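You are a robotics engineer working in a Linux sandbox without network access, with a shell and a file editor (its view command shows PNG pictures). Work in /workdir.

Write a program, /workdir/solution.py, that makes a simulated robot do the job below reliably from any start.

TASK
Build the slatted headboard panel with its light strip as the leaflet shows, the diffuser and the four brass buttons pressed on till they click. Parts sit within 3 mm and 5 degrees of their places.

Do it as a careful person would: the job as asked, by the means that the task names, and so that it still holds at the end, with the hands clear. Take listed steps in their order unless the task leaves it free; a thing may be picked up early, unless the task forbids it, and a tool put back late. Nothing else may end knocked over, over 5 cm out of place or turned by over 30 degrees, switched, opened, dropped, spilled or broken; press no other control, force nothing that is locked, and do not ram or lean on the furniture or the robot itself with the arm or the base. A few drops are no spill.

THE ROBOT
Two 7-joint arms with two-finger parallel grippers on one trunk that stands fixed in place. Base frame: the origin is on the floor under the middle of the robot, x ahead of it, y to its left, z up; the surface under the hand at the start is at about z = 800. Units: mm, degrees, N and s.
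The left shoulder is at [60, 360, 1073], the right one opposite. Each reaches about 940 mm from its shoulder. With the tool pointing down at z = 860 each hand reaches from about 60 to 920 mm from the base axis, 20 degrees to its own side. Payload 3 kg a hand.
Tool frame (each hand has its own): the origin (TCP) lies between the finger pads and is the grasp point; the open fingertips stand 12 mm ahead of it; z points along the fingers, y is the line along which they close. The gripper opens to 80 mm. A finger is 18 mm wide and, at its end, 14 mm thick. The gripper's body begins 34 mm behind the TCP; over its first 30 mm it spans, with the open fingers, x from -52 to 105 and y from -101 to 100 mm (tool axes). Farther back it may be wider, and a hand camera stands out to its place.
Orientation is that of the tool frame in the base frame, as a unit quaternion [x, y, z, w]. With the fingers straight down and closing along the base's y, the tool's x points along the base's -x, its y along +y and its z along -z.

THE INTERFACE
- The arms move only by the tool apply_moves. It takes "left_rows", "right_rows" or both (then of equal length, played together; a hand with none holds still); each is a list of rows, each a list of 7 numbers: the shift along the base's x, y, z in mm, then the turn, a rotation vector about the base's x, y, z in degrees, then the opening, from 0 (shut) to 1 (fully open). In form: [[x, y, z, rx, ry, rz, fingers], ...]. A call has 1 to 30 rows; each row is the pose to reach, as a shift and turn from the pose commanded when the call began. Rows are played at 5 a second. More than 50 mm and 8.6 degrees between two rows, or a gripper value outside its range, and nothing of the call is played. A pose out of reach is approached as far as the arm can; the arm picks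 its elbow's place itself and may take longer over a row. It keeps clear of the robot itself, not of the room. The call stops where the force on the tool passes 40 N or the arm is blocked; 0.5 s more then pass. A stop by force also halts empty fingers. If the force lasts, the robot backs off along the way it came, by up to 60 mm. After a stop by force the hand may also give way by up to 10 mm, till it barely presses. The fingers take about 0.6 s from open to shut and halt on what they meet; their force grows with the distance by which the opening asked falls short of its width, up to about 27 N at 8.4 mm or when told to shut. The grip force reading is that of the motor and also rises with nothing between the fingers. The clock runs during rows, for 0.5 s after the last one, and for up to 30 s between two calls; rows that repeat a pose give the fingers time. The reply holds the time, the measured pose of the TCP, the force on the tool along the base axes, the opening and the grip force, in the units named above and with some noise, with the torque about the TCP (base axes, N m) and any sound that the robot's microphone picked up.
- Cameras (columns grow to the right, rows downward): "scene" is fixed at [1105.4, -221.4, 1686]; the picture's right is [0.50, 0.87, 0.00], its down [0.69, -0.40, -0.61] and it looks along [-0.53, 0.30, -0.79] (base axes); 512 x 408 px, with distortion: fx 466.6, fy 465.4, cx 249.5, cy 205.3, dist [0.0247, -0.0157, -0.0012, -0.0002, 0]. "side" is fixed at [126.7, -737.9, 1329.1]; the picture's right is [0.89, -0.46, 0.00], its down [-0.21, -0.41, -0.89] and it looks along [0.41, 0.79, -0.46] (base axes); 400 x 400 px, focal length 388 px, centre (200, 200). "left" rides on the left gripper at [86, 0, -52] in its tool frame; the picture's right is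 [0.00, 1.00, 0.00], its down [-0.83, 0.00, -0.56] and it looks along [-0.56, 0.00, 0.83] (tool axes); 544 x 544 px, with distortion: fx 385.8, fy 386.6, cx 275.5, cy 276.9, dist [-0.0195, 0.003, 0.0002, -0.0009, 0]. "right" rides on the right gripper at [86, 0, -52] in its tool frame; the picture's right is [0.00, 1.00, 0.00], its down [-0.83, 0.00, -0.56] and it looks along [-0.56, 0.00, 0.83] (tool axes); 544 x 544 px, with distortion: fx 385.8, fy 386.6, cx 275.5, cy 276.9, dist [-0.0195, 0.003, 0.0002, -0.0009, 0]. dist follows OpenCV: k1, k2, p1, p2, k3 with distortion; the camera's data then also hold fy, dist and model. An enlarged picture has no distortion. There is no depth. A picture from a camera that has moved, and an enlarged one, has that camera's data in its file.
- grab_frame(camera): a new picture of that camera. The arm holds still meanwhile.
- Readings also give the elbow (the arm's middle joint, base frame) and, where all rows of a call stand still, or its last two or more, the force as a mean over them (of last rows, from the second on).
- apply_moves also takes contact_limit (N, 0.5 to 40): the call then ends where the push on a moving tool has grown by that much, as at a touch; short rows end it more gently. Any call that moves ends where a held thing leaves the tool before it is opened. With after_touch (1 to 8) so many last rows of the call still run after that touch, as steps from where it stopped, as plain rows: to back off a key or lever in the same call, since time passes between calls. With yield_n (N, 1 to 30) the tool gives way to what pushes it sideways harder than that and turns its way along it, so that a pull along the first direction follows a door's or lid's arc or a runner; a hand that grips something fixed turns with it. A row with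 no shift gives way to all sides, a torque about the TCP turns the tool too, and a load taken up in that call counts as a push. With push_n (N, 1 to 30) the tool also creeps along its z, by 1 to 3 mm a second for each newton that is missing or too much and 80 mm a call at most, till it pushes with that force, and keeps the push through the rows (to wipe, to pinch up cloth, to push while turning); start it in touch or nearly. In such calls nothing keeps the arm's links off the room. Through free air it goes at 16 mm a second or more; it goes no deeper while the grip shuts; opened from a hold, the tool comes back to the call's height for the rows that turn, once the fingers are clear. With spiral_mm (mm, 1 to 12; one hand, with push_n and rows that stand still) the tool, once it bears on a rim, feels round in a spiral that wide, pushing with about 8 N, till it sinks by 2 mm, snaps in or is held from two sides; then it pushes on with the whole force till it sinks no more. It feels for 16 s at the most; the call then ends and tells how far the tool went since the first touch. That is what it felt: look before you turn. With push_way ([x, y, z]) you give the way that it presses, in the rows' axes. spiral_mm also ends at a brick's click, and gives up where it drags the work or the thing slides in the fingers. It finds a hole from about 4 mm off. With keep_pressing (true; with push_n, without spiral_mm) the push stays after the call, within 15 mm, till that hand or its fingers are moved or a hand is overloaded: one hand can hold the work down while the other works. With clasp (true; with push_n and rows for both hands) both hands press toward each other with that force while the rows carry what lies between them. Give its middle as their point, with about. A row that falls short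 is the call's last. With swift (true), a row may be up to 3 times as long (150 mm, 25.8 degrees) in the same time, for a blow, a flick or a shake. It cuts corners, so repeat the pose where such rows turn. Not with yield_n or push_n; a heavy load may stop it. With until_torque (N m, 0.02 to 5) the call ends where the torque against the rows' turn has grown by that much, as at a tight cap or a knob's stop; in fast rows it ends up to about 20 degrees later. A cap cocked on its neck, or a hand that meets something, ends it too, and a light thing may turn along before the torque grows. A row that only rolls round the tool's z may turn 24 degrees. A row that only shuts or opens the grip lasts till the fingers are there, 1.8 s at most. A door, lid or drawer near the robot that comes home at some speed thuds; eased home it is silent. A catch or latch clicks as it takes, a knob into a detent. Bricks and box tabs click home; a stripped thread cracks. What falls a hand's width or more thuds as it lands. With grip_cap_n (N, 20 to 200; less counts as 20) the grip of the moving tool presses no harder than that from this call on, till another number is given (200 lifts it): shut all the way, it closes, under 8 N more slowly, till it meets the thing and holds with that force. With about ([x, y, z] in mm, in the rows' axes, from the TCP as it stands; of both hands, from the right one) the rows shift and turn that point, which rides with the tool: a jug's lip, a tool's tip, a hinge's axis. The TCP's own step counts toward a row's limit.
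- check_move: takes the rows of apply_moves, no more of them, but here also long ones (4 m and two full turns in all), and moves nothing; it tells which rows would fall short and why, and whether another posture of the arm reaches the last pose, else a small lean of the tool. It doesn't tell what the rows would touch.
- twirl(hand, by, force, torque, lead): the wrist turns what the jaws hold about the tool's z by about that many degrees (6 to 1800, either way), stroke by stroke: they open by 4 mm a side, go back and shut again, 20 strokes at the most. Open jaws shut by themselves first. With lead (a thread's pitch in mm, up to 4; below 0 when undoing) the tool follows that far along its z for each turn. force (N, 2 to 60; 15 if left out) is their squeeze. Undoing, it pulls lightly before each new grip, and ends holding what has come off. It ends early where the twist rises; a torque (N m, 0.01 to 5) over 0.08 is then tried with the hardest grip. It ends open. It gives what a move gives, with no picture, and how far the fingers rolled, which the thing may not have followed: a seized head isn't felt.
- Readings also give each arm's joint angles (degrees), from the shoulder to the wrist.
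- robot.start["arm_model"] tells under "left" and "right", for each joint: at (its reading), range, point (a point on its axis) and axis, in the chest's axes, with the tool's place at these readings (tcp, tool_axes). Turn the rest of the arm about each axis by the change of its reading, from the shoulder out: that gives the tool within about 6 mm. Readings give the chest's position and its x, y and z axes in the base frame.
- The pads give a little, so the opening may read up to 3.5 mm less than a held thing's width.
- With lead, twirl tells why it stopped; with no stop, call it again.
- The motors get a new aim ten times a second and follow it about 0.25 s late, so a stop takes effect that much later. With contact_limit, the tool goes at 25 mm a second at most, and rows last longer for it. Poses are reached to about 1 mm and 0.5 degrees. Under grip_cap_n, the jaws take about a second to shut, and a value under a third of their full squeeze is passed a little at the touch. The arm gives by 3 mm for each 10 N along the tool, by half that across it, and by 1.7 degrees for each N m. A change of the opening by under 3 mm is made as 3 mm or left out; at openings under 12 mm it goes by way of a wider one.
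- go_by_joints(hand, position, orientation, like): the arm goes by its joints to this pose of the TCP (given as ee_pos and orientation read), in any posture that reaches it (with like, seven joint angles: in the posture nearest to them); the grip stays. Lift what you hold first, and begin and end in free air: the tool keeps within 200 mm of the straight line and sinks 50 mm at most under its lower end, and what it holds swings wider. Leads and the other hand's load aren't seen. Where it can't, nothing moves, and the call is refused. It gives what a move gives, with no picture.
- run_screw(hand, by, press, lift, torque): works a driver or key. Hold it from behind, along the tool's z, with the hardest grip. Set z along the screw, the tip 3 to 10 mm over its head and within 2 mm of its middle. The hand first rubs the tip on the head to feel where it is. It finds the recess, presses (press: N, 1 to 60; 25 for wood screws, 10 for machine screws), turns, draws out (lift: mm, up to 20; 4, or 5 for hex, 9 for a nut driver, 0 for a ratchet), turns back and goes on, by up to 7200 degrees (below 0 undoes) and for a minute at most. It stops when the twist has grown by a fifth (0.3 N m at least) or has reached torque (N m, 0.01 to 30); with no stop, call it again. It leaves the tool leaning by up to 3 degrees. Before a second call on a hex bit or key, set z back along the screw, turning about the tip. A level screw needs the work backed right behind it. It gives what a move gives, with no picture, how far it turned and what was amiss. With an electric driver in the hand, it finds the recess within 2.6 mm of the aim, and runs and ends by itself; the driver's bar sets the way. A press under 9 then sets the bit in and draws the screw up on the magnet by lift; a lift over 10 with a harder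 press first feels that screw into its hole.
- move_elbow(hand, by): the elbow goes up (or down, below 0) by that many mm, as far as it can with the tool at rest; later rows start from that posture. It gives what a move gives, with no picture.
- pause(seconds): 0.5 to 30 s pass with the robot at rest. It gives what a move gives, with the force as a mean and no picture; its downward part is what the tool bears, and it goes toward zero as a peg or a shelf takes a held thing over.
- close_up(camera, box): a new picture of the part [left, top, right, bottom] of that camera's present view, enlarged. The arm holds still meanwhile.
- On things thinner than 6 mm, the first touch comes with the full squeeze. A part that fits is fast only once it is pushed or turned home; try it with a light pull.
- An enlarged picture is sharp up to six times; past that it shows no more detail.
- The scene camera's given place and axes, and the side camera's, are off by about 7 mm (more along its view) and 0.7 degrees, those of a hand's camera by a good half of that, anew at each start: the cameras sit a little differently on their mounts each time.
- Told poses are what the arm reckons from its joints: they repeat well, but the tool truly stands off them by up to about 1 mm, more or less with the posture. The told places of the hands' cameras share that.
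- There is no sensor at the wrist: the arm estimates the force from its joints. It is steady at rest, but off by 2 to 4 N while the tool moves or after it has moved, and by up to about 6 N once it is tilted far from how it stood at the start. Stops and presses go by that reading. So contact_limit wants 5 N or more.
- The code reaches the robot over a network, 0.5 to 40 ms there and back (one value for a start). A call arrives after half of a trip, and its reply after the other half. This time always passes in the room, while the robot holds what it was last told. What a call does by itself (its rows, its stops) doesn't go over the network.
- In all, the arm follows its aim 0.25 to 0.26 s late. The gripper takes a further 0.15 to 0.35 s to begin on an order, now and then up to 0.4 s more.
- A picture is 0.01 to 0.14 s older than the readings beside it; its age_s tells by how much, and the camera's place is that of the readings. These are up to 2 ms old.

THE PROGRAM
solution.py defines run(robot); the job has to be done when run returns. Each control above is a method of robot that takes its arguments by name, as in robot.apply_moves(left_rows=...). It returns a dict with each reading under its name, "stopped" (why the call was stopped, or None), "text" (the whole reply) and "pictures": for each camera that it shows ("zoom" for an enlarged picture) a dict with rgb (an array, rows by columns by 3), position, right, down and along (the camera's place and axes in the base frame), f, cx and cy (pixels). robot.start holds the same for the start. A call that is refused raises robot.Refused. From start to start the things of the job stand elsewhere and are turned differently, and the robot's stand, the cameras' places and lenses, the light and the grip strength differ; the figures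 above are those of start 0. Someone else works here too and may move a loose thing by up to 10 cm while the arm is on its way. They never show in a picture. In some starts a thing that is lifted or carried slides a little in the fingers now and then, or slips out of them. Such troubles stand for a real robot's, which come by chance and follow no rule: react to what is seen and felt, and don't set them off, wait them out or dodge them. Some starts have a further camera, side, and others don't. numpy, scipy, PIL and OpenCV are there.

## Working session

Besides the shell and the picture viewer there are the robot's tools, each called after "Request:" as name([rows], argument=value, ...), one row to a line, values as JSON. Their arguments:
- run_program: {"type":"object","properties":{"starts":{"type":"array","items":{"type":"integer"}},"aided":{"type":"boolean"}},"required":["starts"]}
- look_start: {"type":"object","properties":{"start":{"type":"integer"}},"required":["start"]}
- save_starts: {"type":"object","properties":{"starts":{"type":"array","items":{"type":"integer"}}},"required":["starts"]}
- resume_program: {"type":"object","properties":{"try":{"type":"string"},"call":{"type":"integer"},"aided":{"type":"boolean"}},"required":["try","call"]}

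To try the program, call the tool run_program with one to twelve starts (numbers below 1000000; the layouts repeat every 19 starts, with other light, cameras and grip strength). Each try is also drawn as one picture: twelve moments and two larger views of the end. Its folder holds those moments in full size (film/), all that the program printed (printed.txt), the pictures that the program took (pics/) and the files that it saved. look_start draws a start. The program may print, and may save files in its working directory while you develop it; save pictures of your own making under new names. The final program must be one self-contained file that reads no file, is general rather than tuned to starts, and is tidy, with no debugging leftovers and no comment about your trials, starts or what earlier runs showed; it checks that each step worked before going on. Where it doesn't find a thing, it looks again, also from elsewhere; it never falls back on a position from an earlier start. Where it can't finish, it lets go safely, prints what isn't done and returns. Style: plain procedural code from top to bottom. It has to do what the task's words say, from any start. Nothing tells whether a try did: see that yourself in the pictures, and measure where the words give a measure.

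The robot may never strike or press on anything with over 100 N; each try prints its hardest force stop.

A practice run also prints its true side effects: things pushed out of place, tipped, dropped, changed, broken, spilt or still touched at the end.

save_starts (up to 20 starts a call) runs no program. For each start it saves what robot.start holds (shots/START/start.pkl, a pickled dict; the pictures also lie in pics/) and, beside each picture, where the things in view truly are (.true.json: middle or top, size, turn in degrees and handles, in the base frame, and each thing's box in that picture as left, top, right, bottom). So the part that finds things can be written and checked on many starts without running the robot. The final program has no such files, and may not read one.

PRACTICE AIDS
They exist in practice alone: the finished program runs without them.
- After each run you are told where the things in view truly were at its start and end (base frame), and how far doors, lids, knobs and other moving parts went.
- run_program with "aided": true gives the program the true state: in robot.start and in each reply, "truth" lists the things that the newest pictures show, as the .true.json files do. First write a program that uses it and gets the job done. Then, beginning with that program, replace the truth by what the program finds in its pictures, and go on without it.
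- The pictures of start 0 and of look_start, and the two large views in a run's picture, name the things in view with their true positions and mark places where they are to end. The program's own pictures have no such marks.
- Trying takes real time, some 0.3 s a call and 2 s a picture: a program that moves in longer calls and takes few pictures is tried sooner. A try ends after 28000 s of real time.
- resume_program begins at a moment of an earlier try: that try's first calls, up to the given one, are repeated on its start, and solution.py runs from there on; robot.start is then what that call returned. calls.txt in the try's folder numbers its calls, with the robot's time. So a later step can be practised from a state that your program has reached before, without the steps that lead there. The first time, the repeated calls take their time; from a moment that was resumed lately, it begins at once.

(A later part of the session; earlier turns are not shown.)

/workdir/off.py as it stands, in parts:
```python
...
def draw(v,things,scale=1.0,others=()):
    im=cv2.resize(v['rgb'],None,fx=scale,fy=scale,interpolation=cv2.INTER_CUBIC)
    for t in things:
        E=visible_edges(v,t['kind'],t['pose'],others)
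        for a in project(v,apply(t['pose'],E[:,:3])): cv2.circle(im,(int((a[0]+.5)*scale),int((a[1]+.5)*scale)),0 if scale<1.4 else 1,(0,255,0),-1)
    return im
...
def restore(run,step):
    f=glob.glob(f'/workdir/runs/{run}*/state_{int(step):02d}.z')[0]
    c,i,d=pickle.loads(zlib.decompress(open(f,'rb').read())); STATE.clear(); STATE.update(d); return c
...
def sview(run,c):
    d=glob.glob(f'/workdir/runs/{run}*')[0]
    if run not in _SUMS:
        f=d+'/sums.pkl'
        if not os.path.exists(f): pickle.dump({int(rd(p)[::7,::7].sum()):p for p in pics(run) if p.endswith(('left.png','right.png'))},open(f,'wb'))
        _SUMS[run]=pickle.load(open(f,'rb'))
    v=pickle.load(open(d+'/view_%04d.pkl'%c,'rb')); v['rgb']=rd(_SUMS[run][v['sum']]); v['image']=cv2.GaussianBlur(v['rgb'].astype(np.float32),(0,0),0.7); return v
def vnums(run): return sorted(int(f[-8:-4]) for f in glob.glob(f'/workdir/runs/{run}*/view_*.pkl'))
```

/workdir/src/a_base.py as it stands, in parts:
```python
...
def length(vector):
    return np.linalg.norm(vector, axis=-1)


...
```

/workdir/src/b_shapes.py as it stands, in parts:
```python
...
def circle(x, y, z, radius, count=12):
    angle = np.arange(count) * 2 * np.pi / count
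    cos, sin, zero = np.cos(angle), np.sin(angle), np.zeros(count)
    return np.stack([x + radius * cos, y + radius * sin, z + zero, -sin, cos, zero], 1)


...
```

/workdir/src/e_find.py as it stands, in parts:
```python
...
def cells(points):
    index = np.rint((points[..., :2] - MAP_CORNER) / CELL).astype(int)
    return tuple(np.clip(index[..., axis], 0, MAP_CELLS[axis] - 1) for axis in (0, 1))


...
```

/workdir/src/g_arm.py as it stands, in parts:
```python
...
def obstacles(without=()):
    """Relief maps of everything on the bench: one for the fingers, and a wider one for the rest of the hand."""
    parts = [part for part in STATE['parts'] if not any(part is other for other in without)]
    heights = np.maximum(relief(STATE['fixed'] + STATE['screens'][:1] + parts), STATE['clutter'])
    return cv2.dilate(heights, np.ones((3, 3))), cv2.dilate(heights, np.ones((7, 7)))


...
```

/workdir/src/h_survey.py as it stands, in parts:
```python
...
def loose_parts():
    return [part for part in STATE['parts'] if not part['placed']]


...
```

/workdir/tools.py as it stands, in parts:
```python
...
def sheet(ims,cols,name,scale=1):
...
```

```bash
cd /workdir; cat src/c_fit.py src/d_panel.py
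```

```text
# ---------------------------------------------------------------- fitting shapes to pictures

def make_view(hand, picture, tool, gap):
    told = shift(*picture['position'])
    left, _, right = np.linalg.svd(np.array([picture['right'], picture['down'], picture['along']]).T)
    told[:3, :3] = left @ right
    told = STATE['frame'][hand] @ told
    image = cv2.GaussianBlur(picture['rgb'].astype(np.float32), (0, 0), 0.7)
    return {'hand': hand, 'told': told, 'eye': told @ STATE['mount'][hand], 'tool': tool, 'gap': gap,
            'image': image, 'faint': 1.5 + 2 * np.median(length(np.diff(image, axis=1))),
            'focal': np.array([picture['f'], picture.get('fy') or picture['f']]),
            'centre': np.array([picture['cx'], picture['cy']]) - 0.5,
            'lens': np.zeros(5) if picture.get('dist') is None else np.array(picture['dist'])}


def pixels(view, points):
    """Where points given in the camera's frame lie in the picture."""
    x, y = (points[..., axis] / np.maximum(points[..., 2], 1) for axis in (0, 1))
    k1, k2, p1, p2, _ = view['lens']
    square = np.minimum(x * x + y * y, 2)
    scale = 1 + k1 * square + k2 * square ** 2
    bent = [x * scale + 2 * p1 * x * y + p2 * (square + 2 * x * x), y * scale + p1 * (square + 2 * y * y) + 2 * p2 * x * y]
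    return view['centre'] + view['focal'] * np.stack(bent, -1)


def project(view, points):
    return pixels(view, apply(inverse(view['eye']), points))


def ground_point(view, point, level):
    """Where the line of sight through the point meets this level."""
    eye = view['eye'][:3, 3]
    return eye + (point - eye) * (level - eye[2]) / (point[..., 2:] - eye[2])


def sample(image, spots):
    flat = spots.reshape(len(spots), -1, 2).astype(np.float32)
    values = cv2.remap(image, flat[..., 0], flat[..., 1], cv2.INTER_LINEAR, borderMode=cv2.BORDER_REPLICATE)
    return values.reshape(spots.shape[:-1] + image.shape[2:])


def behind(points, eye, pose, boxes, grow=-0.15):
    """Which points the boxes hide from the eye."""
    start = apply(inverse(pose), points)[:, None]
    ray = apply(inverse(pose), eye) - start + 1e-9
    a, b = (boxes[:, 0] - grow - start) / ray, (boxes[:, 1] + grow - start) / ray
    return (np.maximum(np.minimum(a, b).max(2), 0) < np.minimum(np.maximum(a, b).min(2), 1)).any(1)


def in_sight(view, points, things=()):
    """Which points are in the picture and hidden neither by the fingers nor by these things."""
    spots, eye = project(view, points), view['eye'][:3, 3]
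    seen = (spots.min(1) > 4) & (spots.max(1) < view['image'].shape[0] - 5)
    seen &= ~behind(points, eye, view['tool'], finger_boxes(view['gap'] + 1), 1)
    for thing in things:
        seen &= ~behind(points, eye, thing['pose'], SHAPES[thing['kind']]['boxes'])
    return seen


def visible_edges(view, kind, pose, others):
    """The samples of a shape's edges that this view shows, in the shape's frame."""
    eye, shape = apply(inverse(pose), view['eye'][:3, 3]), SHAPES[kind]
    if kind == 'button':
        edges = button_edges(eye)
    else:
        edges = np.vstack([shape['edges']] + [edge for post in shape['posts'] for edge in post_edges(eye, *post)])
        others = [{'kind': kind, 'pose': pose}, *others]
    ray = eye - edges[:, :3]
    across = length(np.cross(ray, edges[:, 3:])) > 0.25 * length(ray)
    return edges[across & in_sight(view, apply(pose, edges[:, :3]), others)]


def trace_edges(view, kind, pose, reach, others=()):
    """Samples the picture's contrast across each visible edge, reach mm to either side."""
    edges = visible_edges(view, kind, pose, others)
    if len(edges) < 3:
        return None
    relative = inverse(view['eye']) @ pose
    points = edges[:, :3]
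    spots = pixels(view, apply(relative, points))
    along = pixels(view, apply(relative, points + 0.2 * edges[:, 3:])) - spots
    along /= length(along)[:, None]
    normal = along[:, ::-1] * [-1, 1]
    scale = view['focal'][0] / np.maximum(apply(relative, points)[:, 2], 30)
    half = int(2 * min(max(reach * np.median(scale), 2), 70)) + 4
    steps = np.arange(-half - 1, half + 2) / 2
    grid = (spots[:, None, None] + steps[:, None, None] * normal[:, None, None]
            + np.array([-1.5, 0, 1.5])[:, None] * along[:, None, None])
    colours = sample(view['image'], grid).mean(2)
    contrast = length(colours[:, 2:] - colours[:, :-2])
    crest = (contrast / (maximum_filter1d(contrast, 7, axis=1) + 1e-6)) ** 4
    moved = [pixels(view, apply(relative @ twist(0.01 * step), points)) for step in np.eye(6)]
    slopes = np.stack([((other - spots) * normal).sum(1) / 0.01 for other in moved], 1)
    return {'view': view, 'points': points, 'lengthwise': abs(edges[:, 3]) > 0.99, 'spots': spots, 'normal': normal,
            'scale': scale, 'half': half, 'slopes': slopes, 'contrast': contrast,
            'ridge': crest * contrast ** 2 / (contrast ** 2 + view['faint'] ** 2)}


def nearest_crests(trace, reach):
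    """Offset in pixels, and weight, of the likeliest crest near each edge sample."""
    contrast, half = trace['contrast'], trace['half']
    steps = np.arange(-half + 1, half) / 2
    peak = (contrast[:, 1:-1] >= contrast[:, 2:]) & (contrast[:, 1:-1] >= contrast[:, :-2])
    width = np.maximum(0.6 * reach * trace['scale'], 1.0)[:, None]
    merit = peak * np.minimum(contrast[:, 1:-1], 20) * np.exp(-0.5 * (steps / width) ** 2)
    rows, best = np.arange(len(merit)), merit.argmax(1)
    before, at, after = (contrast[rows, best + step] for step in range(3))
    offset = steps[best] + 0.25 * (before - after) / np.minimum(before - 2 * at + after, -1e-6)
    return offset, (merit.max(1) > 1.2) * np.minimum(at / 12, 1)


def traces_of(views, kind, pose, reach, others):
    traces = [trace_edges(view, kind, pose, reach, others) for view in views]
    return [trace for trace in traces if trace]


def search_pose(views, kind, pose, spread, others=()):
    """The pose, within about this spread of shifts and turns, whose edges meet most contrast."""
    spread = np.array(spread, float)
    size = SHAPES[kind]['size']
    sweeps = spread * [1, 1, 1, size[1] / 115, size[0] / 170, size[0] / 170]
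    traces = traces_of(views, kind, pose, 2.2 * sweeps.max(), others)
    if not traces:
        return pose
    random = np.random.default_rng(0)
    elite, cover = np.zeros((1, 6)), np.diag(spread ** 2)
    coarseness = min(800 ** (-sweeps.max() / sweeps.sum()), 0.1)
    for stage in range(5 if coarseness > 0.02 else 2):
        tries = elite[random.integers(len(elite), size=800)] + random.multivariate_normal(np.zeros(6), cover, 800)
        tries = np.vstack([elite, tries])
        score = -0.5 * ((tries / (spread + 1e-6)) ** 2).sum(1)
        for trace in traces:
            ridge = gaussian_filter1d(trace['ridge'], max(coarseness * 0.65 ** stage * trace['half'], 1.2), axis=1)
            ridge = np.pad(ridge - ridge.mean(1, keepdims=True), ((0, 0), (1, 1)))
            index = np.clip(2 * trace['slopes'] @ tries.T + trace['half'] + 1.5, 0, ridge.shape[1] - 1).astype(int)
            score += np.take_along_axis(ridge, index, 1).sum(0)
        elite = tries[np.argsort(-score)[:25]]
        cover = 0.3 * np.cov(elite.T) + 0.1 * cover
    return pose @ twist(elite[0])


def polish_pose(views, kind, pose, spread, others=(), reaches=(2, 1.2, 0.8)):
    """Least squares on the nearest crests; the spread says how far the given pose is trusted."""
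    firmness, total = 1 / (np.array(spread, float) + 1e-4) ** 2, np.zeros(6)
    for reach in reaches:
        traces = traces_of(views, kind, pose, reach, others)
        if not traces:
            break
        offset, weight = np.hstack([nearest_crests(trace, reach) for trace in traces])
        slopes = np.vstack([trace['slopes'] for trace in traces])
        noise = np.hstack([np.maximum(0.2 * reach * trace['scale'], 0.4) for trace in traces])
        step = np.zeros(6)
        for _ in range(5):
            trust = weight / (noise ** 2 + (offset - slopes @ step) ** 2) / 4
            step = np.linalg.solve((slopes.T * trust) @ slopes + np.diag(firmness),
                                   slopes.T @ (trust * offset) - firmness * total)
        pose, total = pose @ twist(step), total + step
    return pose


def support(views, kind, pose, others=()):
    """How clearly (0 to 1) the pictures show each visible edge sample, and which samples run lengthwise."""
    values, lengthwise = [np.zeros(0)], [np.zeros(0, bool)]
    for trace in traces_of(views, kind, pose, 1, others):
        slack = int(round(2 * max(0.75, 0.3 * np.median(trace['scale']))))
        values.append(trace['ridge'][:, trace['half'] - slack:trace['half'] + slack + 1].max(1))
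        lengthwise.append(trace['lengthwise'])
    return np.hstack(values), np.hstack(lengthwise)


def share(values):
    """The mean, a little lower where the values are few."""
    return values.sum() / (len(values) + 2)


def clarity(views, kind, pose, others=()):
    """How far the pictures bear out both the long and the short edges of a shape."""
    values, lengthwise = support(views, kind, pose, others)
    return share(values) if kind == 'button' else np.sqrt(share(values[lengthwise]) * share(values[~lengthwise]))


def fit_pose(views, kind, pose, spread, others=()):
    return polish_pose(views, kind, search_pose(views, kind, pose, spread, others), spread, others)


def top_view(view, middle, half, step, others=()):
    """The picture laid onto a level square, rows along x. Also returns the points, and which are in sight."""
    offsets = np.arange(-half, half + step / 2, step)
    points = lattice(middle[0] + offsets, middle[1] + offsets, [middle[2]]).reshape(len(offsets), -1, 3)
    coarse = ground_point(view, points[::4, ::4], TABLE_LEVEL)
    seen = in_sight(view, coarse.reshape(-1, 3), others).reshape(coarse.shape[:2]).astype(np.uint8)
    seen = cv2.resize(cv2.erode(seen, None), points.shape[:2], interpolation=cv2.INTER_NEAREST) > 0
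    return sample(view['image'], project(view, points)), points, seen


# ---------------------------------------------------------------- the panel and the cameras' mounts

def spot_panel(view, middle):
    """The panel is the dark rectangle with a bright rim. Returns its rough pose, or None."""
    step, half = 3.0, 420
    image, _, seen = top_view(view, middle, half, step)
    light = np.log(image.mean(2) + 8)
    best_score, best_pose = 0.25, None
    for yaw in range(-90, 90, 3):
        spin = cv2.getRotationMatrix2D((half / step, half / step), -yaw, 1)
        turned, shown = (cv2.warpAffine(layer.astype(np.float32), spin, seen.shape) for layer in (light, seen))
        inner = cv2.blur(turned, (96, 66))
        rough = np.sqrt(np.maximum(cv2.blur(turned ** 2, (96, 66)) - inner ** 2, 0))
        long_rim, short_rim = cv2.blur(turned, (100, 3)), cv2.blur(turned, (3, 70))
        rims = [np.roll(long_rim, way * 37, 0) for way in (-1, 1)] + [np.roll(short_rim, way * 52, 1) for way in (-1, 1)]
        score = (0.5 * np.min(rims, 0) + 0.5 * np.mean(rims, 0) - inner - rough) * (cv2.blur(shown, (104, 74)) > 0.9)
        row, column = np.unravel_index(score.argmax(), score.shape)
        if score.max() > best_score:
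            best_score = score.max()
            best_pose = shift(*middle) @ turn(z=yaw) @ shift(row * step - half, column * step - half)
    return best_pose


def calibrate(hand, views, panel):
    """Finds how the hand's camera sits on its mount, and the panel's pose as this hand reckons it."""
    poses = [fit_pose([view], 'panel', panel, (6, 6, 4, 0.4, 0.4, 0.8)) for view in views]
    good = [support([view], 'panel', pose)[0].sum() > 60 for view, pose in zip(views, poses)]
    views, poses = ([item for item, keep in zip(items, good) if keep] for items in (views, poses))
    if len(views) < 3:
        return None
    spread = np.array([6, 6, 6, 0.6, 0.6, 0.6, 20, 20, 5, 0.02, 0.02, 3] + [0.3, 0.3, 0.3, 0.04, 0.04, 0.04] * len(views))
    values = np.zeros(len(spread))

    def relative(values, index):
        eye = views[index]['told'] @ twist(values[:6] + values[12 + 6 * index:18 + 6 * index])
        return inverse(eye) @ panel @ twist(values[6:12])

    for reach in (1.5, 1.5, 1):
        traces = [trace_edges(view, 'panel', pose, reach) for view, pose in zip(views, poses)]
        offset, weight = np.hstack([nearest_crests(trace, reach) for trace in traces])

        def misses(values):
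            return np.hstack([((pixels(trace['view'], apply(relative(values, index), trace['points']))
                                - trace['spots']) * trace['normal']).sum(1) for index, trace in enumerate(traces)]) - offset

        for noise in (5, 1.5, 0.5, 0.4):
            miss = misses(values)
            slopes = np.stack([(misses(values + 0.01 * step) - miss) / 0.01 for step in np.eye(len(values))], 1)
            trust = weight / (noise ** 2 + miss ** 2) / 2
            values -= np.linalg.solve((slopes.T * trust) @ slopes + np.diag(spread ** -2.0),
                                      slopes.T @ (trust * miss) + values / spread ** 2)
        poses = [view['eye'] @ relative(values, index) for index, view in enumerate(views)]
    STATE['mount'][hand] = twist(values[:6])
    for view in views:
        view['eye'] = view['told'] @ STATE['mount'][hand]
    STATE['dbg'] = values, miss, weight  #DBG
    return panel @ twist(values[6:12])
```

```bash
cd /workdir; cat src/e_find.py src/f_buttons.py
```

```text
# ---------------------------------------------------------------- the bench as a relief map

CELL = 2.0
MAP_CORNER = np.array([-500.0, -900.0])
MAP_CELLS = (550, 900)
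TALL_THINGS = 330.0  # the far side of the bench, from this x on
KEEP_OUT = (((TALL_THINGS, -900), (600, 900)), ((40, -900), (600, -630)))  # where the workshop's tools stand


def make_thing(kind, pose):
    """The misses of a part are the poses of the tool with which taking it has failed."""
    return {'kind': kind, 'pose': pose, 'placed': False, 'misses': []}


def skin(boxes, step):
    """Points all over the faces of these boxes."""
    points = []
    for low, high in boxes:
        axes = [np.linspace(a, b, int(np.ceil((b - a) / step)) + 1) for a, b in zip(low, high)]
        points += [lattice(*[axis[[0, -1]] if i == flat else axis for i, axis in enumerate(axes)]) for flat in range(3)]
    return np.vstack(points)


def cells(points):
    index = np.rint((points[..., :2] - MAP_CORNER) / CELL).astype(int)
    return tuple(np.clip(index[..., axis], 0, MAP_CELLS[axis] - 1) for axis in (0, 1))


def relief(things):
    """The height of the highest surface in each cell."""
    heights = np.full(MAP_CELLS, TABLE_LEVEL, np.float32)
    for thing in things:
        for low, high in SHAPES[thing['kind']]['boxes']:
            corners = apply(thing['pose'], lattice(*zip(low, high)))
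            for face in ((0, 1, 3, 2), (4, 5, 7, 6), (0, 1, 5, 4), (2, 3, 7, 6), (0, 2, 6, 4), (1, 3, 7, 5)):
                raise_face(heights, corners[list(face)])
    return heights


def raise_face(heights, corners):
    normal = np.cross(corners[1] - corners[0], corners[3] - corners[0])
    if abs(normal[2]) < 0.2 * length(normal):
        return
    rows, columns = cells(corners)
    window = heights[rows.min():rows.max() + 1, columns.min():columns.max() + 1]
    inside = np.zeros(window.shape, np.uint8)
    cv2.fillConvexPoly(inside, np.stack([columns - columns.min(), rows - rows.min()], 1).astype(np.int32), 1)
    x, y = (np.indices(window.shape).T + [rows.min(), columns.min()]).T * CELL + (MAP_CORNER - corners[0, :2])[:, None, None]
    level = np.minimum(corners[0, 2] - (normal[0] * x + normal[1] * y) / normal[2], corners[:, 2].max())
    np.maximum(window, np.where(inside, level, TABLE_LEVEL), out=window)


def stance(kind, pose):
    """The part's frame rolled in quarter turns till z points up, and the part's size along those axes."""
    quarter = int(np.argmax([(pose @ turn(x=90 * count))[2, 2] for count in range(4)]))
    size = SHAPES[kind]['size']
    return pose @ turn(x=90 * quarter), size[[0, 2, 1]] if quarter % 2 else size


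LEANS = lattice(range(-30, 31, 3), range(-24, 25))
LEAN_TURNS = Rotation.from_euler('xy', LEANS, degrees=True).as_matrix()


def resting_pose(heights, frame, size):
    """How a bar of this size would come to lie, with the place and heading of the frame."""
    flat = shift(*frame[:2, 3]) @ turn(z=heading(frame[:, 0]))
    sole = lattice(np.linspace(-0.49, 0.49, 41), [-0.42, 0, 0.42], [-0.5]) * size
    floor = heights[cells(apply(flat, sole))]
    if np.ptp(floor) < 0.5:
        return shift(z=floor.max() + size[2] / 2) @ flat
    soles = apply(flat, sole @ LEAN_TURNS.transpose(0, 2, 1))
    levels = (heights[cells(soles)] - soles[..., 2]).max(1)
    best = np.argmin(levels + 0.02 * abs(LEANS).sum(1))
    return shift(z=levels[best]) @ flat @ turn(y=LEANS[best, 1]) @ turn(x=LEANS[best, 0])


# ---------------------------------------------------------------- finding the parts
# A shade is (brightness, redness, yellowness) in logarithms, relative to the work board.

SHADES = {
    'table': ((-0.1, 0.20, 0.15), (0.55, 0.04, 0.04)),
    'board': ((-0.2, 0.0, 0.0), (0.70, 0.04, 0.04)),
    'panel': ((-1.05, 0.11, 0.04), (0.20, 0.06, 0.06)),
    'batten': ((-0.68, 0.12, 0.06), (0.30, 0.05, 0.05)),
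    'channel': ((-0.1, 0.12, 0.05), (0.45, 0.055, 0.055)),
    'strip': ((0.48, 0.09, 0.12), (0.32, 0.12, 0.30)),
    'diffuser': ((0.55, 0.04, 0.02), (0.30, 0.07, 0.07)),
    'oak slat': ((-0.1, 0.34, 0.46), (0.45, 0.08, 0.10)),
    'walnut slat': ((-0.55, 0.29, 0.15), (0.35, 0.09, 0.08)),
    'rail': ((-0.1, 0.34, 0.46), (0.45, 0.08, 0.10)),
}
BAR_FAMILIES = (('rail', 'batten'), ('oak slat', 'walnut slat', 'channel', 'diffuser'), ('strip',))
DOUBTFUL, SURE = 0.45, 0.7  # grades of clarity


def colours_at(views, points, others=()):
    """The colours of the points, once for each view that shows them."""
    return [sample(view['image'], project(view, points)[None])[0][in_sight(view, points, others)] for view in views]


def board_colour(views):
    return np.median(np.vstack(colours_at(views, lattice([-122, -128, -134], range(-100, 101, 10), [BOARD_LEVEL]))), 0)


def shade_of(view, colours):
    red, green, blue = np.moveaxis(np.log((np.maximum(colours, 0) + 3) / (STATE['tint'][view['hand']] + 3)), -1, 0)
    return np.stack([(red + green + blue) / 3, red - green, green - blue], -1)


def likeness(shades, name):
    mean, spread = SHADES[name]
    return (1 / (1 + (((shades - mean) / spread) ** 2).sum(-1) ** 2 / 16)).astype(np.float32)


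def off_board(points):
    return (abs(points[..., :2] - [-40, 0]) - [170, 450]).max(-1)


def on_bench(points, margin=0):
    return (points[..., 0] > -235) & (points[..., 0] < TALL_THINGS - margin) & (abs(points[..., 1]) < 620)


def over_panel(point):
    return (abs(point[:2]) < [125, 170]).all()


def foreground(view, middle, half, others):
    """How unlike the bare floor each point around the middle looks, the points, and which are in sight.

    Known things are left out. In a look at the panel, the bars seated on it count as floor.
    """
    is_floor = [over_panel(middle) and other['placed'] and other['kind'] in SHADES for other in others]
    image, points, seen = top_view(view, (*middle[:2], 0), half, CELL, [other for other, floor in zip(others, is_floor) if not floor])
    shades = shade_of(view, cv2.blur(image, (2, 2)))
    on_board = off_board(ground_point(view, points, BOARD_LEVEL))
    on_panel = (abs(points[..., :2]) - [105, 150]).max(-1)
    bare = [likeness(shades, 'table') * (on_board > -5), likeness(shades, 'board') * (on_board < 5),
            likeness(shades, 'panel') * (on_panel < 5)]
    for bar in compress(others, is_floor):
        bounds = np.array([[-0.5], [0.5]]) * SHAPES[bar['kind']]['size']
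        covered = behind(points.reshape(-1, 3), view['eye'][:3, 3], bar['pose'], bounds[None], 2)
        bare.append(likeness(shades, bar['kind']) * covered.reshape(seen.shape))
    return ((1 - np.max(bare, 0)) * seen * on_bench(points)).astype(np.float32), points, seen


def spot_bars(view, odd, points, size, heights):
    """Rough poses of the patches of this size in a foreground map."""
    centre, long, wide = (len(odd) - 1) / 2, int(size[0] / CELL), int(size[1] / CELL)
    best, best_yaw = np.zeros(odd.shape), np.zeros(odd.shape)
    for yaw in np.arange(0, 180, 480 / size[0]):
        spin = cv2.getRotationMatrix2D((centre, centre), -yaw, 1)
        turned = cv2.warpAffine(odd, spin, odd.shape)
        inner, flank, cap = (cv2.blur(turned, kernel) for kernel in ((wide, long), (3, long), (wide, 6)))
        flanks = np.roll(flank, wide // 2 + 7, 1) + np.roll(flank, -wide // 2 - 7, 1)
        caps = np.roll(cap, long // 2 + 7, 0) + np.roll(cap, -long // 2 - 7, 0)
        score = cv2.warpAffine(inner - 0.3 * flanks - 0.2 * caps, spin, odd.shape, flags=cv2.WARP_INVERSE_MAP | 1)
        best_yaw[score > best] = yaw
        best = np.maximum(best, score)
    poses, tips = [], [(-size[0] / 2, 0, 0), (size[0] / 2, 0, 0)]
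    while best.max() > 0.35 and len(poses) < 12:
        peak = np.unravel_index(best.argmax(), best.shape)
        flat = shift(*points[peak]) @ turn(z=best_yaw[peak])
        local = abs(apply(inverse(flat), points))
        best[(local[..., 0] < 0.6 * size[0]) & (local[..., 1] < 0.5 * size[1] + 8)] = 0
        ends = apply(flat, tips)
        for _ in range(3):
            pose = resting_pose(heights, shift(*ends.mean(0)) @ turn(z=heading(ends[1] - ends[0])), size)
            ends = ground_point(view, ends, apply(pose, tips)[:, 2:])
        poses.append(pose)
    return poses


def colour_match(views, kind, pose, others=()):
    """How well (0 to 1) the upper face has this kind's colour."""
    frame, size = stance(kind, pose)
    across = 0.36 if kind == 'strip' else 0.15
    points = apply(frame, lattice(np.linspace(-0.46, 0.46, 25), [-across, across], [0.5]) * size)
    match = np.hstack([likeness(shade_of(view, colours), kind) for view, colours in zip(views, colours_at(views, points, others))])
    return match.mean() if len(match) > 5 else 0.0


def fit_resting(views, kind, pose, heights, others=()):
    """Fits a bar that lies on the side that it lies on in this pose: across, lengthwise, then all over."""
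    for give in ((0, 3.5, 0, 0, 0, 2), (12, 0, 0, 0, 0, 0), (1, 1.2, 0.5, 0.5, 0.2, 0.6)):
        frame, size = stance(kind, pose)
        pose = resting_pose(heights, frame, size) @ inverse(frame) @ pose
        if kind == 'rail' and pose[2, 1] < -0.7:  # on its lip, a rail leans
            pose = shift(z=-4.9) @ pose @ turn(x=16.4)
        frame = stance(kind, pose)[0]
        if tilt_of(frame) > 0.5 and give[1]:
            give = np.add(give, (0, 0, 1, 3, 0.7, 0))
        spread = abs(np.kron(np.eye(2), (inverse(pose) @ frame)[:3, :3])) @ give
        pose = search_pose(views, kind, pose, spread, others)
    return polish_pose(views, kind, pose, spread, others)


def fit_bar(views, kind, rough, heights, others=()):
    """Tries the bar on each of its sides, and free of the floor where that fits poorly."""
    frame = stance(kind, rough)[0]
    best, best_merit = rough, 0.0
    for roll in (0, 90, -90, 180, 0):
        for yaw in (0, 180) if kind == 'rail' else (0,):
            pose = fit_resting(views, kind, frame @ turn(z=yaw) @ turn(x=roll), heights, others)
            merit = clarity(views, kind, pose, others) - 0.03 * (roll != 0) - 0.03 * (roll == 180)
            if merit > best_merit:
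                best, best_merit = pose, merit
        if not 0.25 < best_merit < 0.82:
            return best
        frame = stance(kind, best)[0]
    if best_merit < 0.62:
        pose = fit_pose(views, kind, best, (4, 4, 4, 8, 3, 2), others)
        if clarity(views, kind, pose, others) > best_merit + 0.18:
            return pose
    return best


def overlap(a, b):
    """The share of a's axis that runs through b."""
    axis = apply(inverse(b['pose']) @ a['pose'], lattice(np.linspace(-0.45, 0.45, 15), [0], [0]) * SHAPES[a['kind']]['size'])
    return (abs(axis) < SHAPES[b['kind']]['size'] / 2 + [0, 4, 2]).all(1).mean()


def rated_bar(views, kind, pose, others):
    colour = colour_match(views, kind, pose, others)
    return {**make_thing(kind, pose), 'colour': colour, 'clarity': clarity(views, kind, pose, others) * min(colour + 0.3, 1)}


def find_bars(views, kinds, middle, half, known, hints=()):
    """The bars of these kinds that the views show around the middle or near the hints, apart from the known things."""
    heights, others, guesses = relief([*STATE['fixed'], *known]), [*STATE['screens'], *known], []
    for hint in hints:
        pose = fit_pose(views, hint['kind'], hint['pose'], (2, 2, 2, 2, 1, 1), others)
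        guesses.append(rated_bar(views, hint['kind'], pose, others))
    for view in views:
        odd, points, _ = foreground(view, middle, half, others)
        for family in BAR_FAMILIES:
            wanted = [kind for kind in family if kind in kinds]
            for pose in spot_bars(view, odd, points, SHAPES[wanted[-1]]['size'], heights) if wanted else ():
                for kind in wanted:
                    explained = any(other['clarity'] > 0.8 and overlap(make_thing(kind, pose), other) > 0.6 for other in guesses)
                    if not explained and colour_match([view], kind, pose) > 0.4:
                        guesses.append(rated_bar(views, kind, fit_bar(views, kind, pose, heights, others), others))
    STATE['dbg'] = guesses  #DBG
    found = []
    for guess in sorted(guesses, key=lambda guess: -guess['clarity'] - 0.2 * guess['colour']):
        is_new = all(overlap(guess, other) <= 0.3 for other in [*found, *known])
        if is_new and guess['clarity'] > DOUBTFUL and guess['colour'] > 0.5:
            found.append(guess)
    return found


def brass(shades):
    return (np.clip((shades[..., 2] - 0.45) / 0.2, 0, 1) * (shades[..., 1] > 0.1)).astype(np.float32)


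def brass_view(view):
    """The view with its colours weighed so that brass stands out and its glints don't."""
    image = (shade_of(view, view['image']) * [20, 30, 100]).astype(np.float32)
    return {**view, 'image': image, 'faint': 3 + 2 * np.median(length(np.diff(image, axis=1)))}


def spot_buttons(view, middle, half, others):
    """Points on the lines of sight to round, brass-coloured patches."""
    image, points, seen = top_view(view, (*middle[:2], BOARD_LEVEL), half, 1.0, others)
    match = brass(shade_of(view, image)) * seen * on_bench(points, 60)
    radius = length(lattice(*[range(-18, 19)] * 2)).reshape(37, 37)
    disc, ring = radius < 8.5, (radius > 14) & (radius < 18)
    score = cv2.filter2D(match, -1, (disc / disc.sum() - ring / ring.sum()).astype(np.float32))
    spots = []
    while score.max() > 0.4 and len(spots) < 8:
        spots.append(points[np.unravel_index(score.argmax(), score.shape)])
        score[length(points - spots[-1]) < 15] = 0
    return spots


def fit_button(views, place, others=()):
    """Tries the button standing, lying, leaning and upside down. Returns the best pose."""
    leans = [(0, 0), (180, 0)] + [(lean, yaw) for lean in (45, 90, 135) for yaw in range(0, 360, 45)]
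    best, best_merit = shift(*place), -np.inf
    for lean, yaw in leans:
        pose = shift(*place) @ turn(z=yaw) @ turn(y=lean)
        pose = search_pose(views, 'button', pose, (2, 2, 2, 0, 0, 0), others)
        give = 1 if lean % 180 == 0 else 15
        pose = polish_pose(views, 'button', pose, (2, 2, 2, give, give, 0), others, (3, 2, 1.2, 0.8))
        merit = (support(views, 'button', pose, others)[0] - 0.55).sum() + 2 * (lean == 0)
        if merit > best_merit:
            best, best_merit = pose, merit
    return best


def find_buttons(views, middle, half, known):
    """The buttons that the views show around the middle, apart from the known things."""
    heights, others = relief([*STATE['fixed'], *known]), [*STATE['screens'], *known]
    masks = [other for other in others if other['kind'] != 'button' and not (other['placed'] and over_panel(middle))]
    tinted, found = [brass_view(view) for view in views], []

    def is_new(place):
        return all(length(place - other['pose'][:3, 3]) > 11 for other in [*found, *known] if other['kind'] == 'button')

    for view in views:
        for spot in spot_buttons(view, middle, half, masks):
            sight = ground_point(view, spot, np.arange(70.0, TABLE_LEVEL, -1)[:, None])
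            rests = abs(sight[:, 2] - 8 - heights[cells(sight)]) < 0.6
            place = sight[np.argmax(rests if rests.any() else sight[:, 2] - 8 < heights[cells(sight)])]
            if not all(is_new(point) for point in place + [[0, 0, 0], [0, 0, -6]]):
                continue
            button = make_thing('button', fit_button(tinted, place, others))
            button['clarity'] = clarity(tinted, 'button', button['pose'], others)
            core = button['pose'][:3, 3] + lattice(*[(-4, 0, 4)] * 3)
            shades = np.vstack([shade_of(view, colours) for view, colours in zip(views, colours_at(views, core, others))])
            if button['clarity'] > 0.5 and share(brass(shades)) > 0.6 and is_new(button['pose'][:3, 3]):
                found.append(button)
    return found


def edge_views(kind, views):
    return [brass_view(view) for view in views] if kind == 'button' else views
```

```bash
cd /workdir; cat dbg.py off.py t13.py summ.py tools.py; ls runs | tail -30
```

```text
# ---- development aids
import pickle, base64, zlib, time
np.set_printoptions(precision=2, suppress=True, linewidth=220)
CALLS = [0]
def dbg(*a):
    line = ' '.join(['[%d]' % CALLS[0]] + [str(round(float(x), 2) if isinstance(x, (float, np.floating)) else x) for x in a])
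    open('log.txt', 'a').write(line + '\n')
def dbg_text():
    return [l for l in STATE['reply']['text'].split('\n') if not l.startswith(('left_', 'right_', 'chest', 'time_s')) and 'joints allow' not in l]
def dbg_reply(hand, options):
    extra = [l for l in STATE['reply']['text'].split('\n') if 'heard' in l.lower()]
    if extra: dbg('  SOUND', extra)
    open('joints.txt', 'a').write('%d %s %s %s\n' % (CALLS[0], hand, ' '.join('%.0f' % a for a in reading(hand, 'joint angles')), ' '.join('%.0f' % a for a in tool_pose(hand)[:3, 3])))
def dbg_part(tag, p):
    dbg(tag, p['kind'], p['pose'][:3, 3].round(1), 'yaw %.1f tilt %.1f clarity %.2f' % (heading(p['pose'][:, 0]), tilt_of(p['pose']), p['clarity']))
def dbg_parts(tag):
    now = ['%s(%d,%d,%d|%.2f)' % (p['kind'][:3], *p['pose'][:3, 3], p['clarity']) for p in STATE['parts'] if not p['placed']]
    dbg(tag, len(now), ' '.join(n for n in now if n not in STATE.get('listed', ()))); STATE['listed'] = now
def dbg_offset(aim, kind, attempt):
    o = OPT.get('offset', {}).get(kind)
    return aim @ shift(o[0], o[1]) @ turn(z=o[2]) if o and attempt == 0 else aim
def dbg_save(tag, **k):
    open('%s_%04d.pkl' % (tag, CALLS[0]), 'wb').write(pickle.dumps({'parts': STATE['parts'], **k}))
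def dbg_hover(view, part, pose):
    dbg_save('hover', part=part, pose=pose, views=[view['call']])
def dbg_check(views, part, seat):
    dbg_save('check', part=part, seat=seat, views=[v['call'] for v in views])
_snap = snap
def snap(hand):
    view = _snap(hand)
    view['call'] = CALLS[0]
    rgb = STATE['reply']['pictures'][hand]['rgb']
    open('view_%04d.pkl' % CALLS[0], 'wb').write(pickle.dumps({**{k: v for k, v in view.items() if k != 'image'}, 'sum': int(rgb[::7, ::7].sum()), 'tint': STATE['tint']}))
    return view
_survey = survey
def survey():
    return 'state' in OPT or _survey()
class Counting:
    def __init__(s, r): s.r = r; s.start = r.start; s.Refused = r.Refused
    def __getattr__(s, n):
        f = getattr(s.r, n)
        def g(**k):
            CALLS[0] += 1
            return f(**k)
        return g
def dbg_checkpoint(index, end=False):
    d = {k: v for k, v in STATE.items() if k not in ('robot', 'dbg')}
    d['reply'] = {k: v for k, v in d['reply'].items() if k not in ('pictures', 'truth')}
    open('state_%02d.z' % (99 if end else index), 'wb').write(zlib.compress(pickle.dumps((CALLS[0], index, d))))
    STATE['step'] = index
    dbg('==== step', index, STEPS[index][0] if index < len(STEPS) else 'end', 'cpu %.0f' % time.process_time())
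    return index >= OPT.get('stop', 99)
def dbg_resume():
    STATE['robot'] = Counting(STATE['robot'])
    if 'state' not in OPT: return None
    CALLS[0], index, d = pickle.loads(zlib.decompress(base64.b64decode(OPT['state'])))
    STATE.update(d)
    return index
import glob,time
import tools
from tools import *
for f in sorted(glob.glob('/workdir/src/[a-z]_*.py')): exec(compile(open(f).read(),f,'exec'))
np.set_printoptions(precision=2,suppress=True,linewidth=200)
CAMT=shift(86,0,-52); CAMT[:3,:3]=np.array([[0,1,0],[-0.8268,0,-0.5625],[-0.5625,0,0.8268]]).T
def mk(h,p,g):
    v=make_view(h,p,None,g); v['tool']=v['told']@inverse(CAMT); v['rgb']=p['rgb']; return v
def draw(v,things,scale=1.0,others=()):
    im=cv2.resize(v['rgb'],None,fx=scale,fy=scale,interpolation=cv2.INTER_CUBIC)
    for t in things:
        E=visible_edges(v,t['kind'],t['pose'],others)
        for a in project(v,apply(t['pose'],E[:,:3])): cv2.circle(im,(int((a[0]+.5)*scale),int((a[1]+.5)*scale)),0 if scale<1.4 else 1,(0,255,0),-1)
    return im
KIND={'notched batten':'batten','oak capping rail':'rail','walnut slat':'walnut slat','oak slat':'oak slat','aluminium light channel':'channel','light strip':'strip','opal diffuser':'diffuser','brass cover button':'button'}
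import os
CAL=pickle.load(open('/workdir/v/cal.pkl','rb')) if os.path.exists('/workdir/v/cal.pkl') else None
def setup(l):
    S=tools.survey(l); STATE['mount'],P=CAL[l]; STATE['frame']={h:inverse(P[h]) for h in HANDS}
    STATE['tint']={h:board_colour(views(S,'cal',h)) for h in HANDS}; STATE['parts']=[]; STATE['fixed']=[make_thing(k,np.eye(4)) for k in('panel','jig')]
    return S
def views(S,tag,h=None): return [mk(hh,p,g) for t,hh,p,g in S['log'] if t==tag and h in(None,hh)]
def compare(S,th):
    c=[(length(np.array(t['centre'])-S['C']-th['pose'][:3,3]),i) for i,t in enumerate(S['T']) if KIND[t['name']]==th['kind']]
    d,i=min(c); t=S['T'][i]
    return i,d,th['pose'][:3,3]-(np.array(t['centre'])-S['C']),tilt_of(th['pose']),t['tilt']
import zlib
def dbg(*a): print(*a)
def dbg_part(*a): pass
def dbg_parts(*a): pass
def dbg_save(*a,**k): pass
def dbg_check(*a): pass
def dbg_hover(*a): pass
def restore(run,step):
    f=glob.glob(f'/workdir/runs/{run}*/state_{int(step):02d}.z')[0]
    c,i,d=pickle.loads(zlib.decompress(open(f,'rb').read())); STATE.clear(); STATE.update(d); return c
def rview(run,n,gap=80):
    f=glob.glob(f'/workdir/runs/{run}*/pics/{n:03d}_*.png')[0]
    return mk(f[:-4].split('_')[-1],pic(f),gap)
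def rnums(run): return [int(f.split('/')[-1].split('_')[0]) for f in pics(run)]
def callpics(run):
    d=glob.glob(f'/workdir/runs/{run}*')[0]
    calls=[l.split() for l in open(d+'/calls.txt') if 'grab_frame' in l]
    return {int(c[0]):f for c,f in zip(calls,pics(run))}
def cview(run,call,gap=80):
    f=callpics(run)[call]; v=mk(f[:-4].split('_')[-1],pic(f),gap); v['call']=call; return v
def ray(v,px):
    d=np.array([*((np.array(px)-v['centre'])/v['focal']),1]); return v['eye'][:3,3],v['eye'][:3,:3]@d
_SUMS={}
def sview(run,c):
    d=glob.glob(f'/workdir/runs/{run}*')[0]
    if run not in _SUMS:
        f=d+'/sums.pkl'
        if not os.path.exists(f): pickle.dump({int(rd(p)[::7,::7].sum()):p for p in pics(run) if p.endswith(('left.png','right.png'))},open(f,'wb'))
        _SUMS[run]=pickle.load(open(f,'rb'))
    v=pickle.load(open(d+'/view_%04d.pkl'%c,'rb')); v['rgb']=rd(_SUMS[run][v['sum']]); v['image']=cv2.GaussianBlur(v['rgb'].astype(np.float32),(0,0),0.7); return v
def vnums(run): return sorted(int(f[-8:-4]) for f in glob.glob(f'/workdir/runs/{run}*/view_*.pkl'))
from off import *
import sys
def why(hand,tool,gap,maps):
    finger = FINGER_POINTS + [0, gap / 2, 0]
    fingers = apply(tool, np.vstack([finger, finger * [1, -1, 1]]))
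    wrist = wrist_and_forearm(hand, tool)[0] - from_shoulder(hand, np.zeros(3))
    body=apply(tool,BODY_POINTS); w=wrist+WRIST_POINTS
    return np.array([reach(hand,tool)]+[(p[:,2]-h[cells(p)]).min() for p,h in ((fingers,maps[0]),(body,maps[1]),(w,maps[1]))]+[overhang_gap(body),overhang_gap(w)])
for run,kind in (('016_start62','button'),('016_start66','button'),('016_start63','walnut slat'),('016_start75','button'),('016_start67','batten')):
    restore(run,99)
    print(run,[ (p['kind'][:3],p['pose'][:3,3].round(),round(tilt_of(p['pose'])),round(heading(p['pose'][:,0]))) for p in loose_parts() if p['kind'] in (kind,'rail')],[s['pose'][:3,3].round() for s in STATE['screens']])
    part=[p for p in loose_parts() if p['kind']==kind][0]
    frame,size=grasp_frame(part); maps=obstacles([part]); R=[]
    for yaw,off,depth,pitch in lattice(range(0,360,10 if kind=='button' else 180),(0,) if kind=='button' else range(-70,71,10),(9,),(0,12,-12,24,-24,36,48)):
        tool=grasp_pose(frame,size,yaw,off,depth,pitch)
        for hand in HANDS:
            if reach(hand,tool)>-20:
                a=why(hand,tool,size[1]+9,maps); b=why(hand,shift(z=45)@tool,60,maps)
                R.append((min(a[[0,2,3,4,5]].min(),b.min(),a[1]*5),hand,yaw,off,pitch,a.round(),b.round()))
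    for r in sorted(R,key=lambda r:-r[0])[:4]: print('  ',*r[1:])
import glob,sys,re
for d in sorted(glob.glob(f'/workdir/runs/{sys.argv[1]}*')):
    L=open(d+'/log.txt').read().split('\n'); step=''
    print('==',d.split('/')[-1],'layout',int(d.split('start')[-1])%19,'|',[l for l in L if '====' in l][-1],'|',open(d+'/printed.txt').read()[-400:].strip())
    n=0
    for l in L:
        if '====' in l: step=l.split()[3]
        m=re.search(r'seated .* ([\d.]+) ([\d.]+)$',l)
        bad=m and (float(m.group(1))<0.6 or float(m.group(2))>2.5)
        m=re.search(r'last look [a-z ]+ (\d+) ([\d.]+)',l)
        bad=bad or m and int(m.group(1))>25 and float(m.group(2))<0.45
        if bad or re.search(r'SHORT|LOST|GONE|FAILED|NOT |NO |FELT|POOR|aside|DROP|support 0\.[0-4]|cost [3-9]\d\.',l):
            n+=1
            if n<=int(sys.argv[2]) if len(sys.argv)>2 else 14: print('  s'+step,re.sub(r'\s+',' ',l)[:150])
import pickle, json, numpy as np, cv2, glob
from PIL import Image
def load(s): return pickle.load(open(f'/workdir/shots/{s}/start.pkl','rb'))
def truth(s):
    out={}
    for f in glob.glob(f'/workdir/shots/{s}/pics/*.true.json'):
        for t in json.load(open(f))['things']:
            out[(t['name'],tuple(t['centre']))]=t
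    return sorted(out.values(),key=lambda t:(t['name'],t['centre']))
def sheet(ims,cols,name,scale=1):
    ims=[cv2.resize(i,None,fx=scale,fy=scale,interpolation=cv2.INTER_CUBIC) if scale!=1 else i for i in ims]
    h=max(i.shape[0] for i in ims); w=max(i.shape[1] for i in ims)
    rows=(len(ims)+cols-1)//cols
    S=np.zeros((rows*h,cols*w,3),np.uint8)
    for k,i in enumerate(ims):
        if i.ndim==2: i=np.dstack([i]*3)
        S[(k//cols)*h:(k//cols)*h+i.shape[0],(k%cols)*w:(k%cols)*w+i.shape[1]]=i
    Image.fromarray(S).save(name)
def rd(f): return np.array(Image.open(f).convert('RGB'))
def pics(run): return [f for f in sorted(glob.glob(f'/workdir/runs/{run}*/pics/*.png')) if '/000_' not in f]
def pic(f):
    p=json.load(open(f[:-4]+'.json'))
    for k in('position','right','down','along','dist'):
        if k in p: p[k]=np.array(p[k],float)
    p['rgb']=rd(f); return p
def survey(l):
    return pickle.load(open(glob.glob(f'/workdir/runs/00[789]_start{l+19}/survey.pkl')[0],'rb'))
011_start38
011_start39
011_start45
011_start49
011_start51
011_start52
011_start54
011_start55
011_start56
012_start41
013_start19
013_start20
013_start23
013_start37
013_start41
013_start45
014_start20
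015_start59
016_start58
016_start62
016_start63
016_start65
016_start66
016_start67
016_start68
016_start69
016_start70
016_start71
016_start75
016_start78
```

```bash
cd /workdir; export OMP_NUM_THREADS=1; cat > t14.py <<'E'
from off import *
ims=[]
for run in ('016_start62','016_start66','016_start75'):
    restore(run,99)
    part=[p for p in loose_parts() if p['kind']=='button'][0]
    H=obstacles([part])[0]
    im=cv2.applyColorMap(np.clip((H+24)*3,0,255).astype(np.uint8),cv2.COLORMAP_JET)[:,:,::-1].copy()
    r,c=cells(part['pose'][:3,3]); cv2.circle(im,(int(c),int(r)),4,(255,255,255),1)
    im=im[230:430,110:382][::-1,::-1]
    ims.append(cv2.resize(im,None,fx=2,fy=2,interpolation=cv2.INTER_NEAREST))
    n=[k for k in vnums(run)]
    best=[k for k in n if length(sview(run,k)['eye'][:2,3]-part['pose'][:2,3])<140][-1]
    ims.append(draw(sview(run,best),[part]))
sheet(ims,2,'v/a.png')
E
python t14.py
```

```text
(no output)
```

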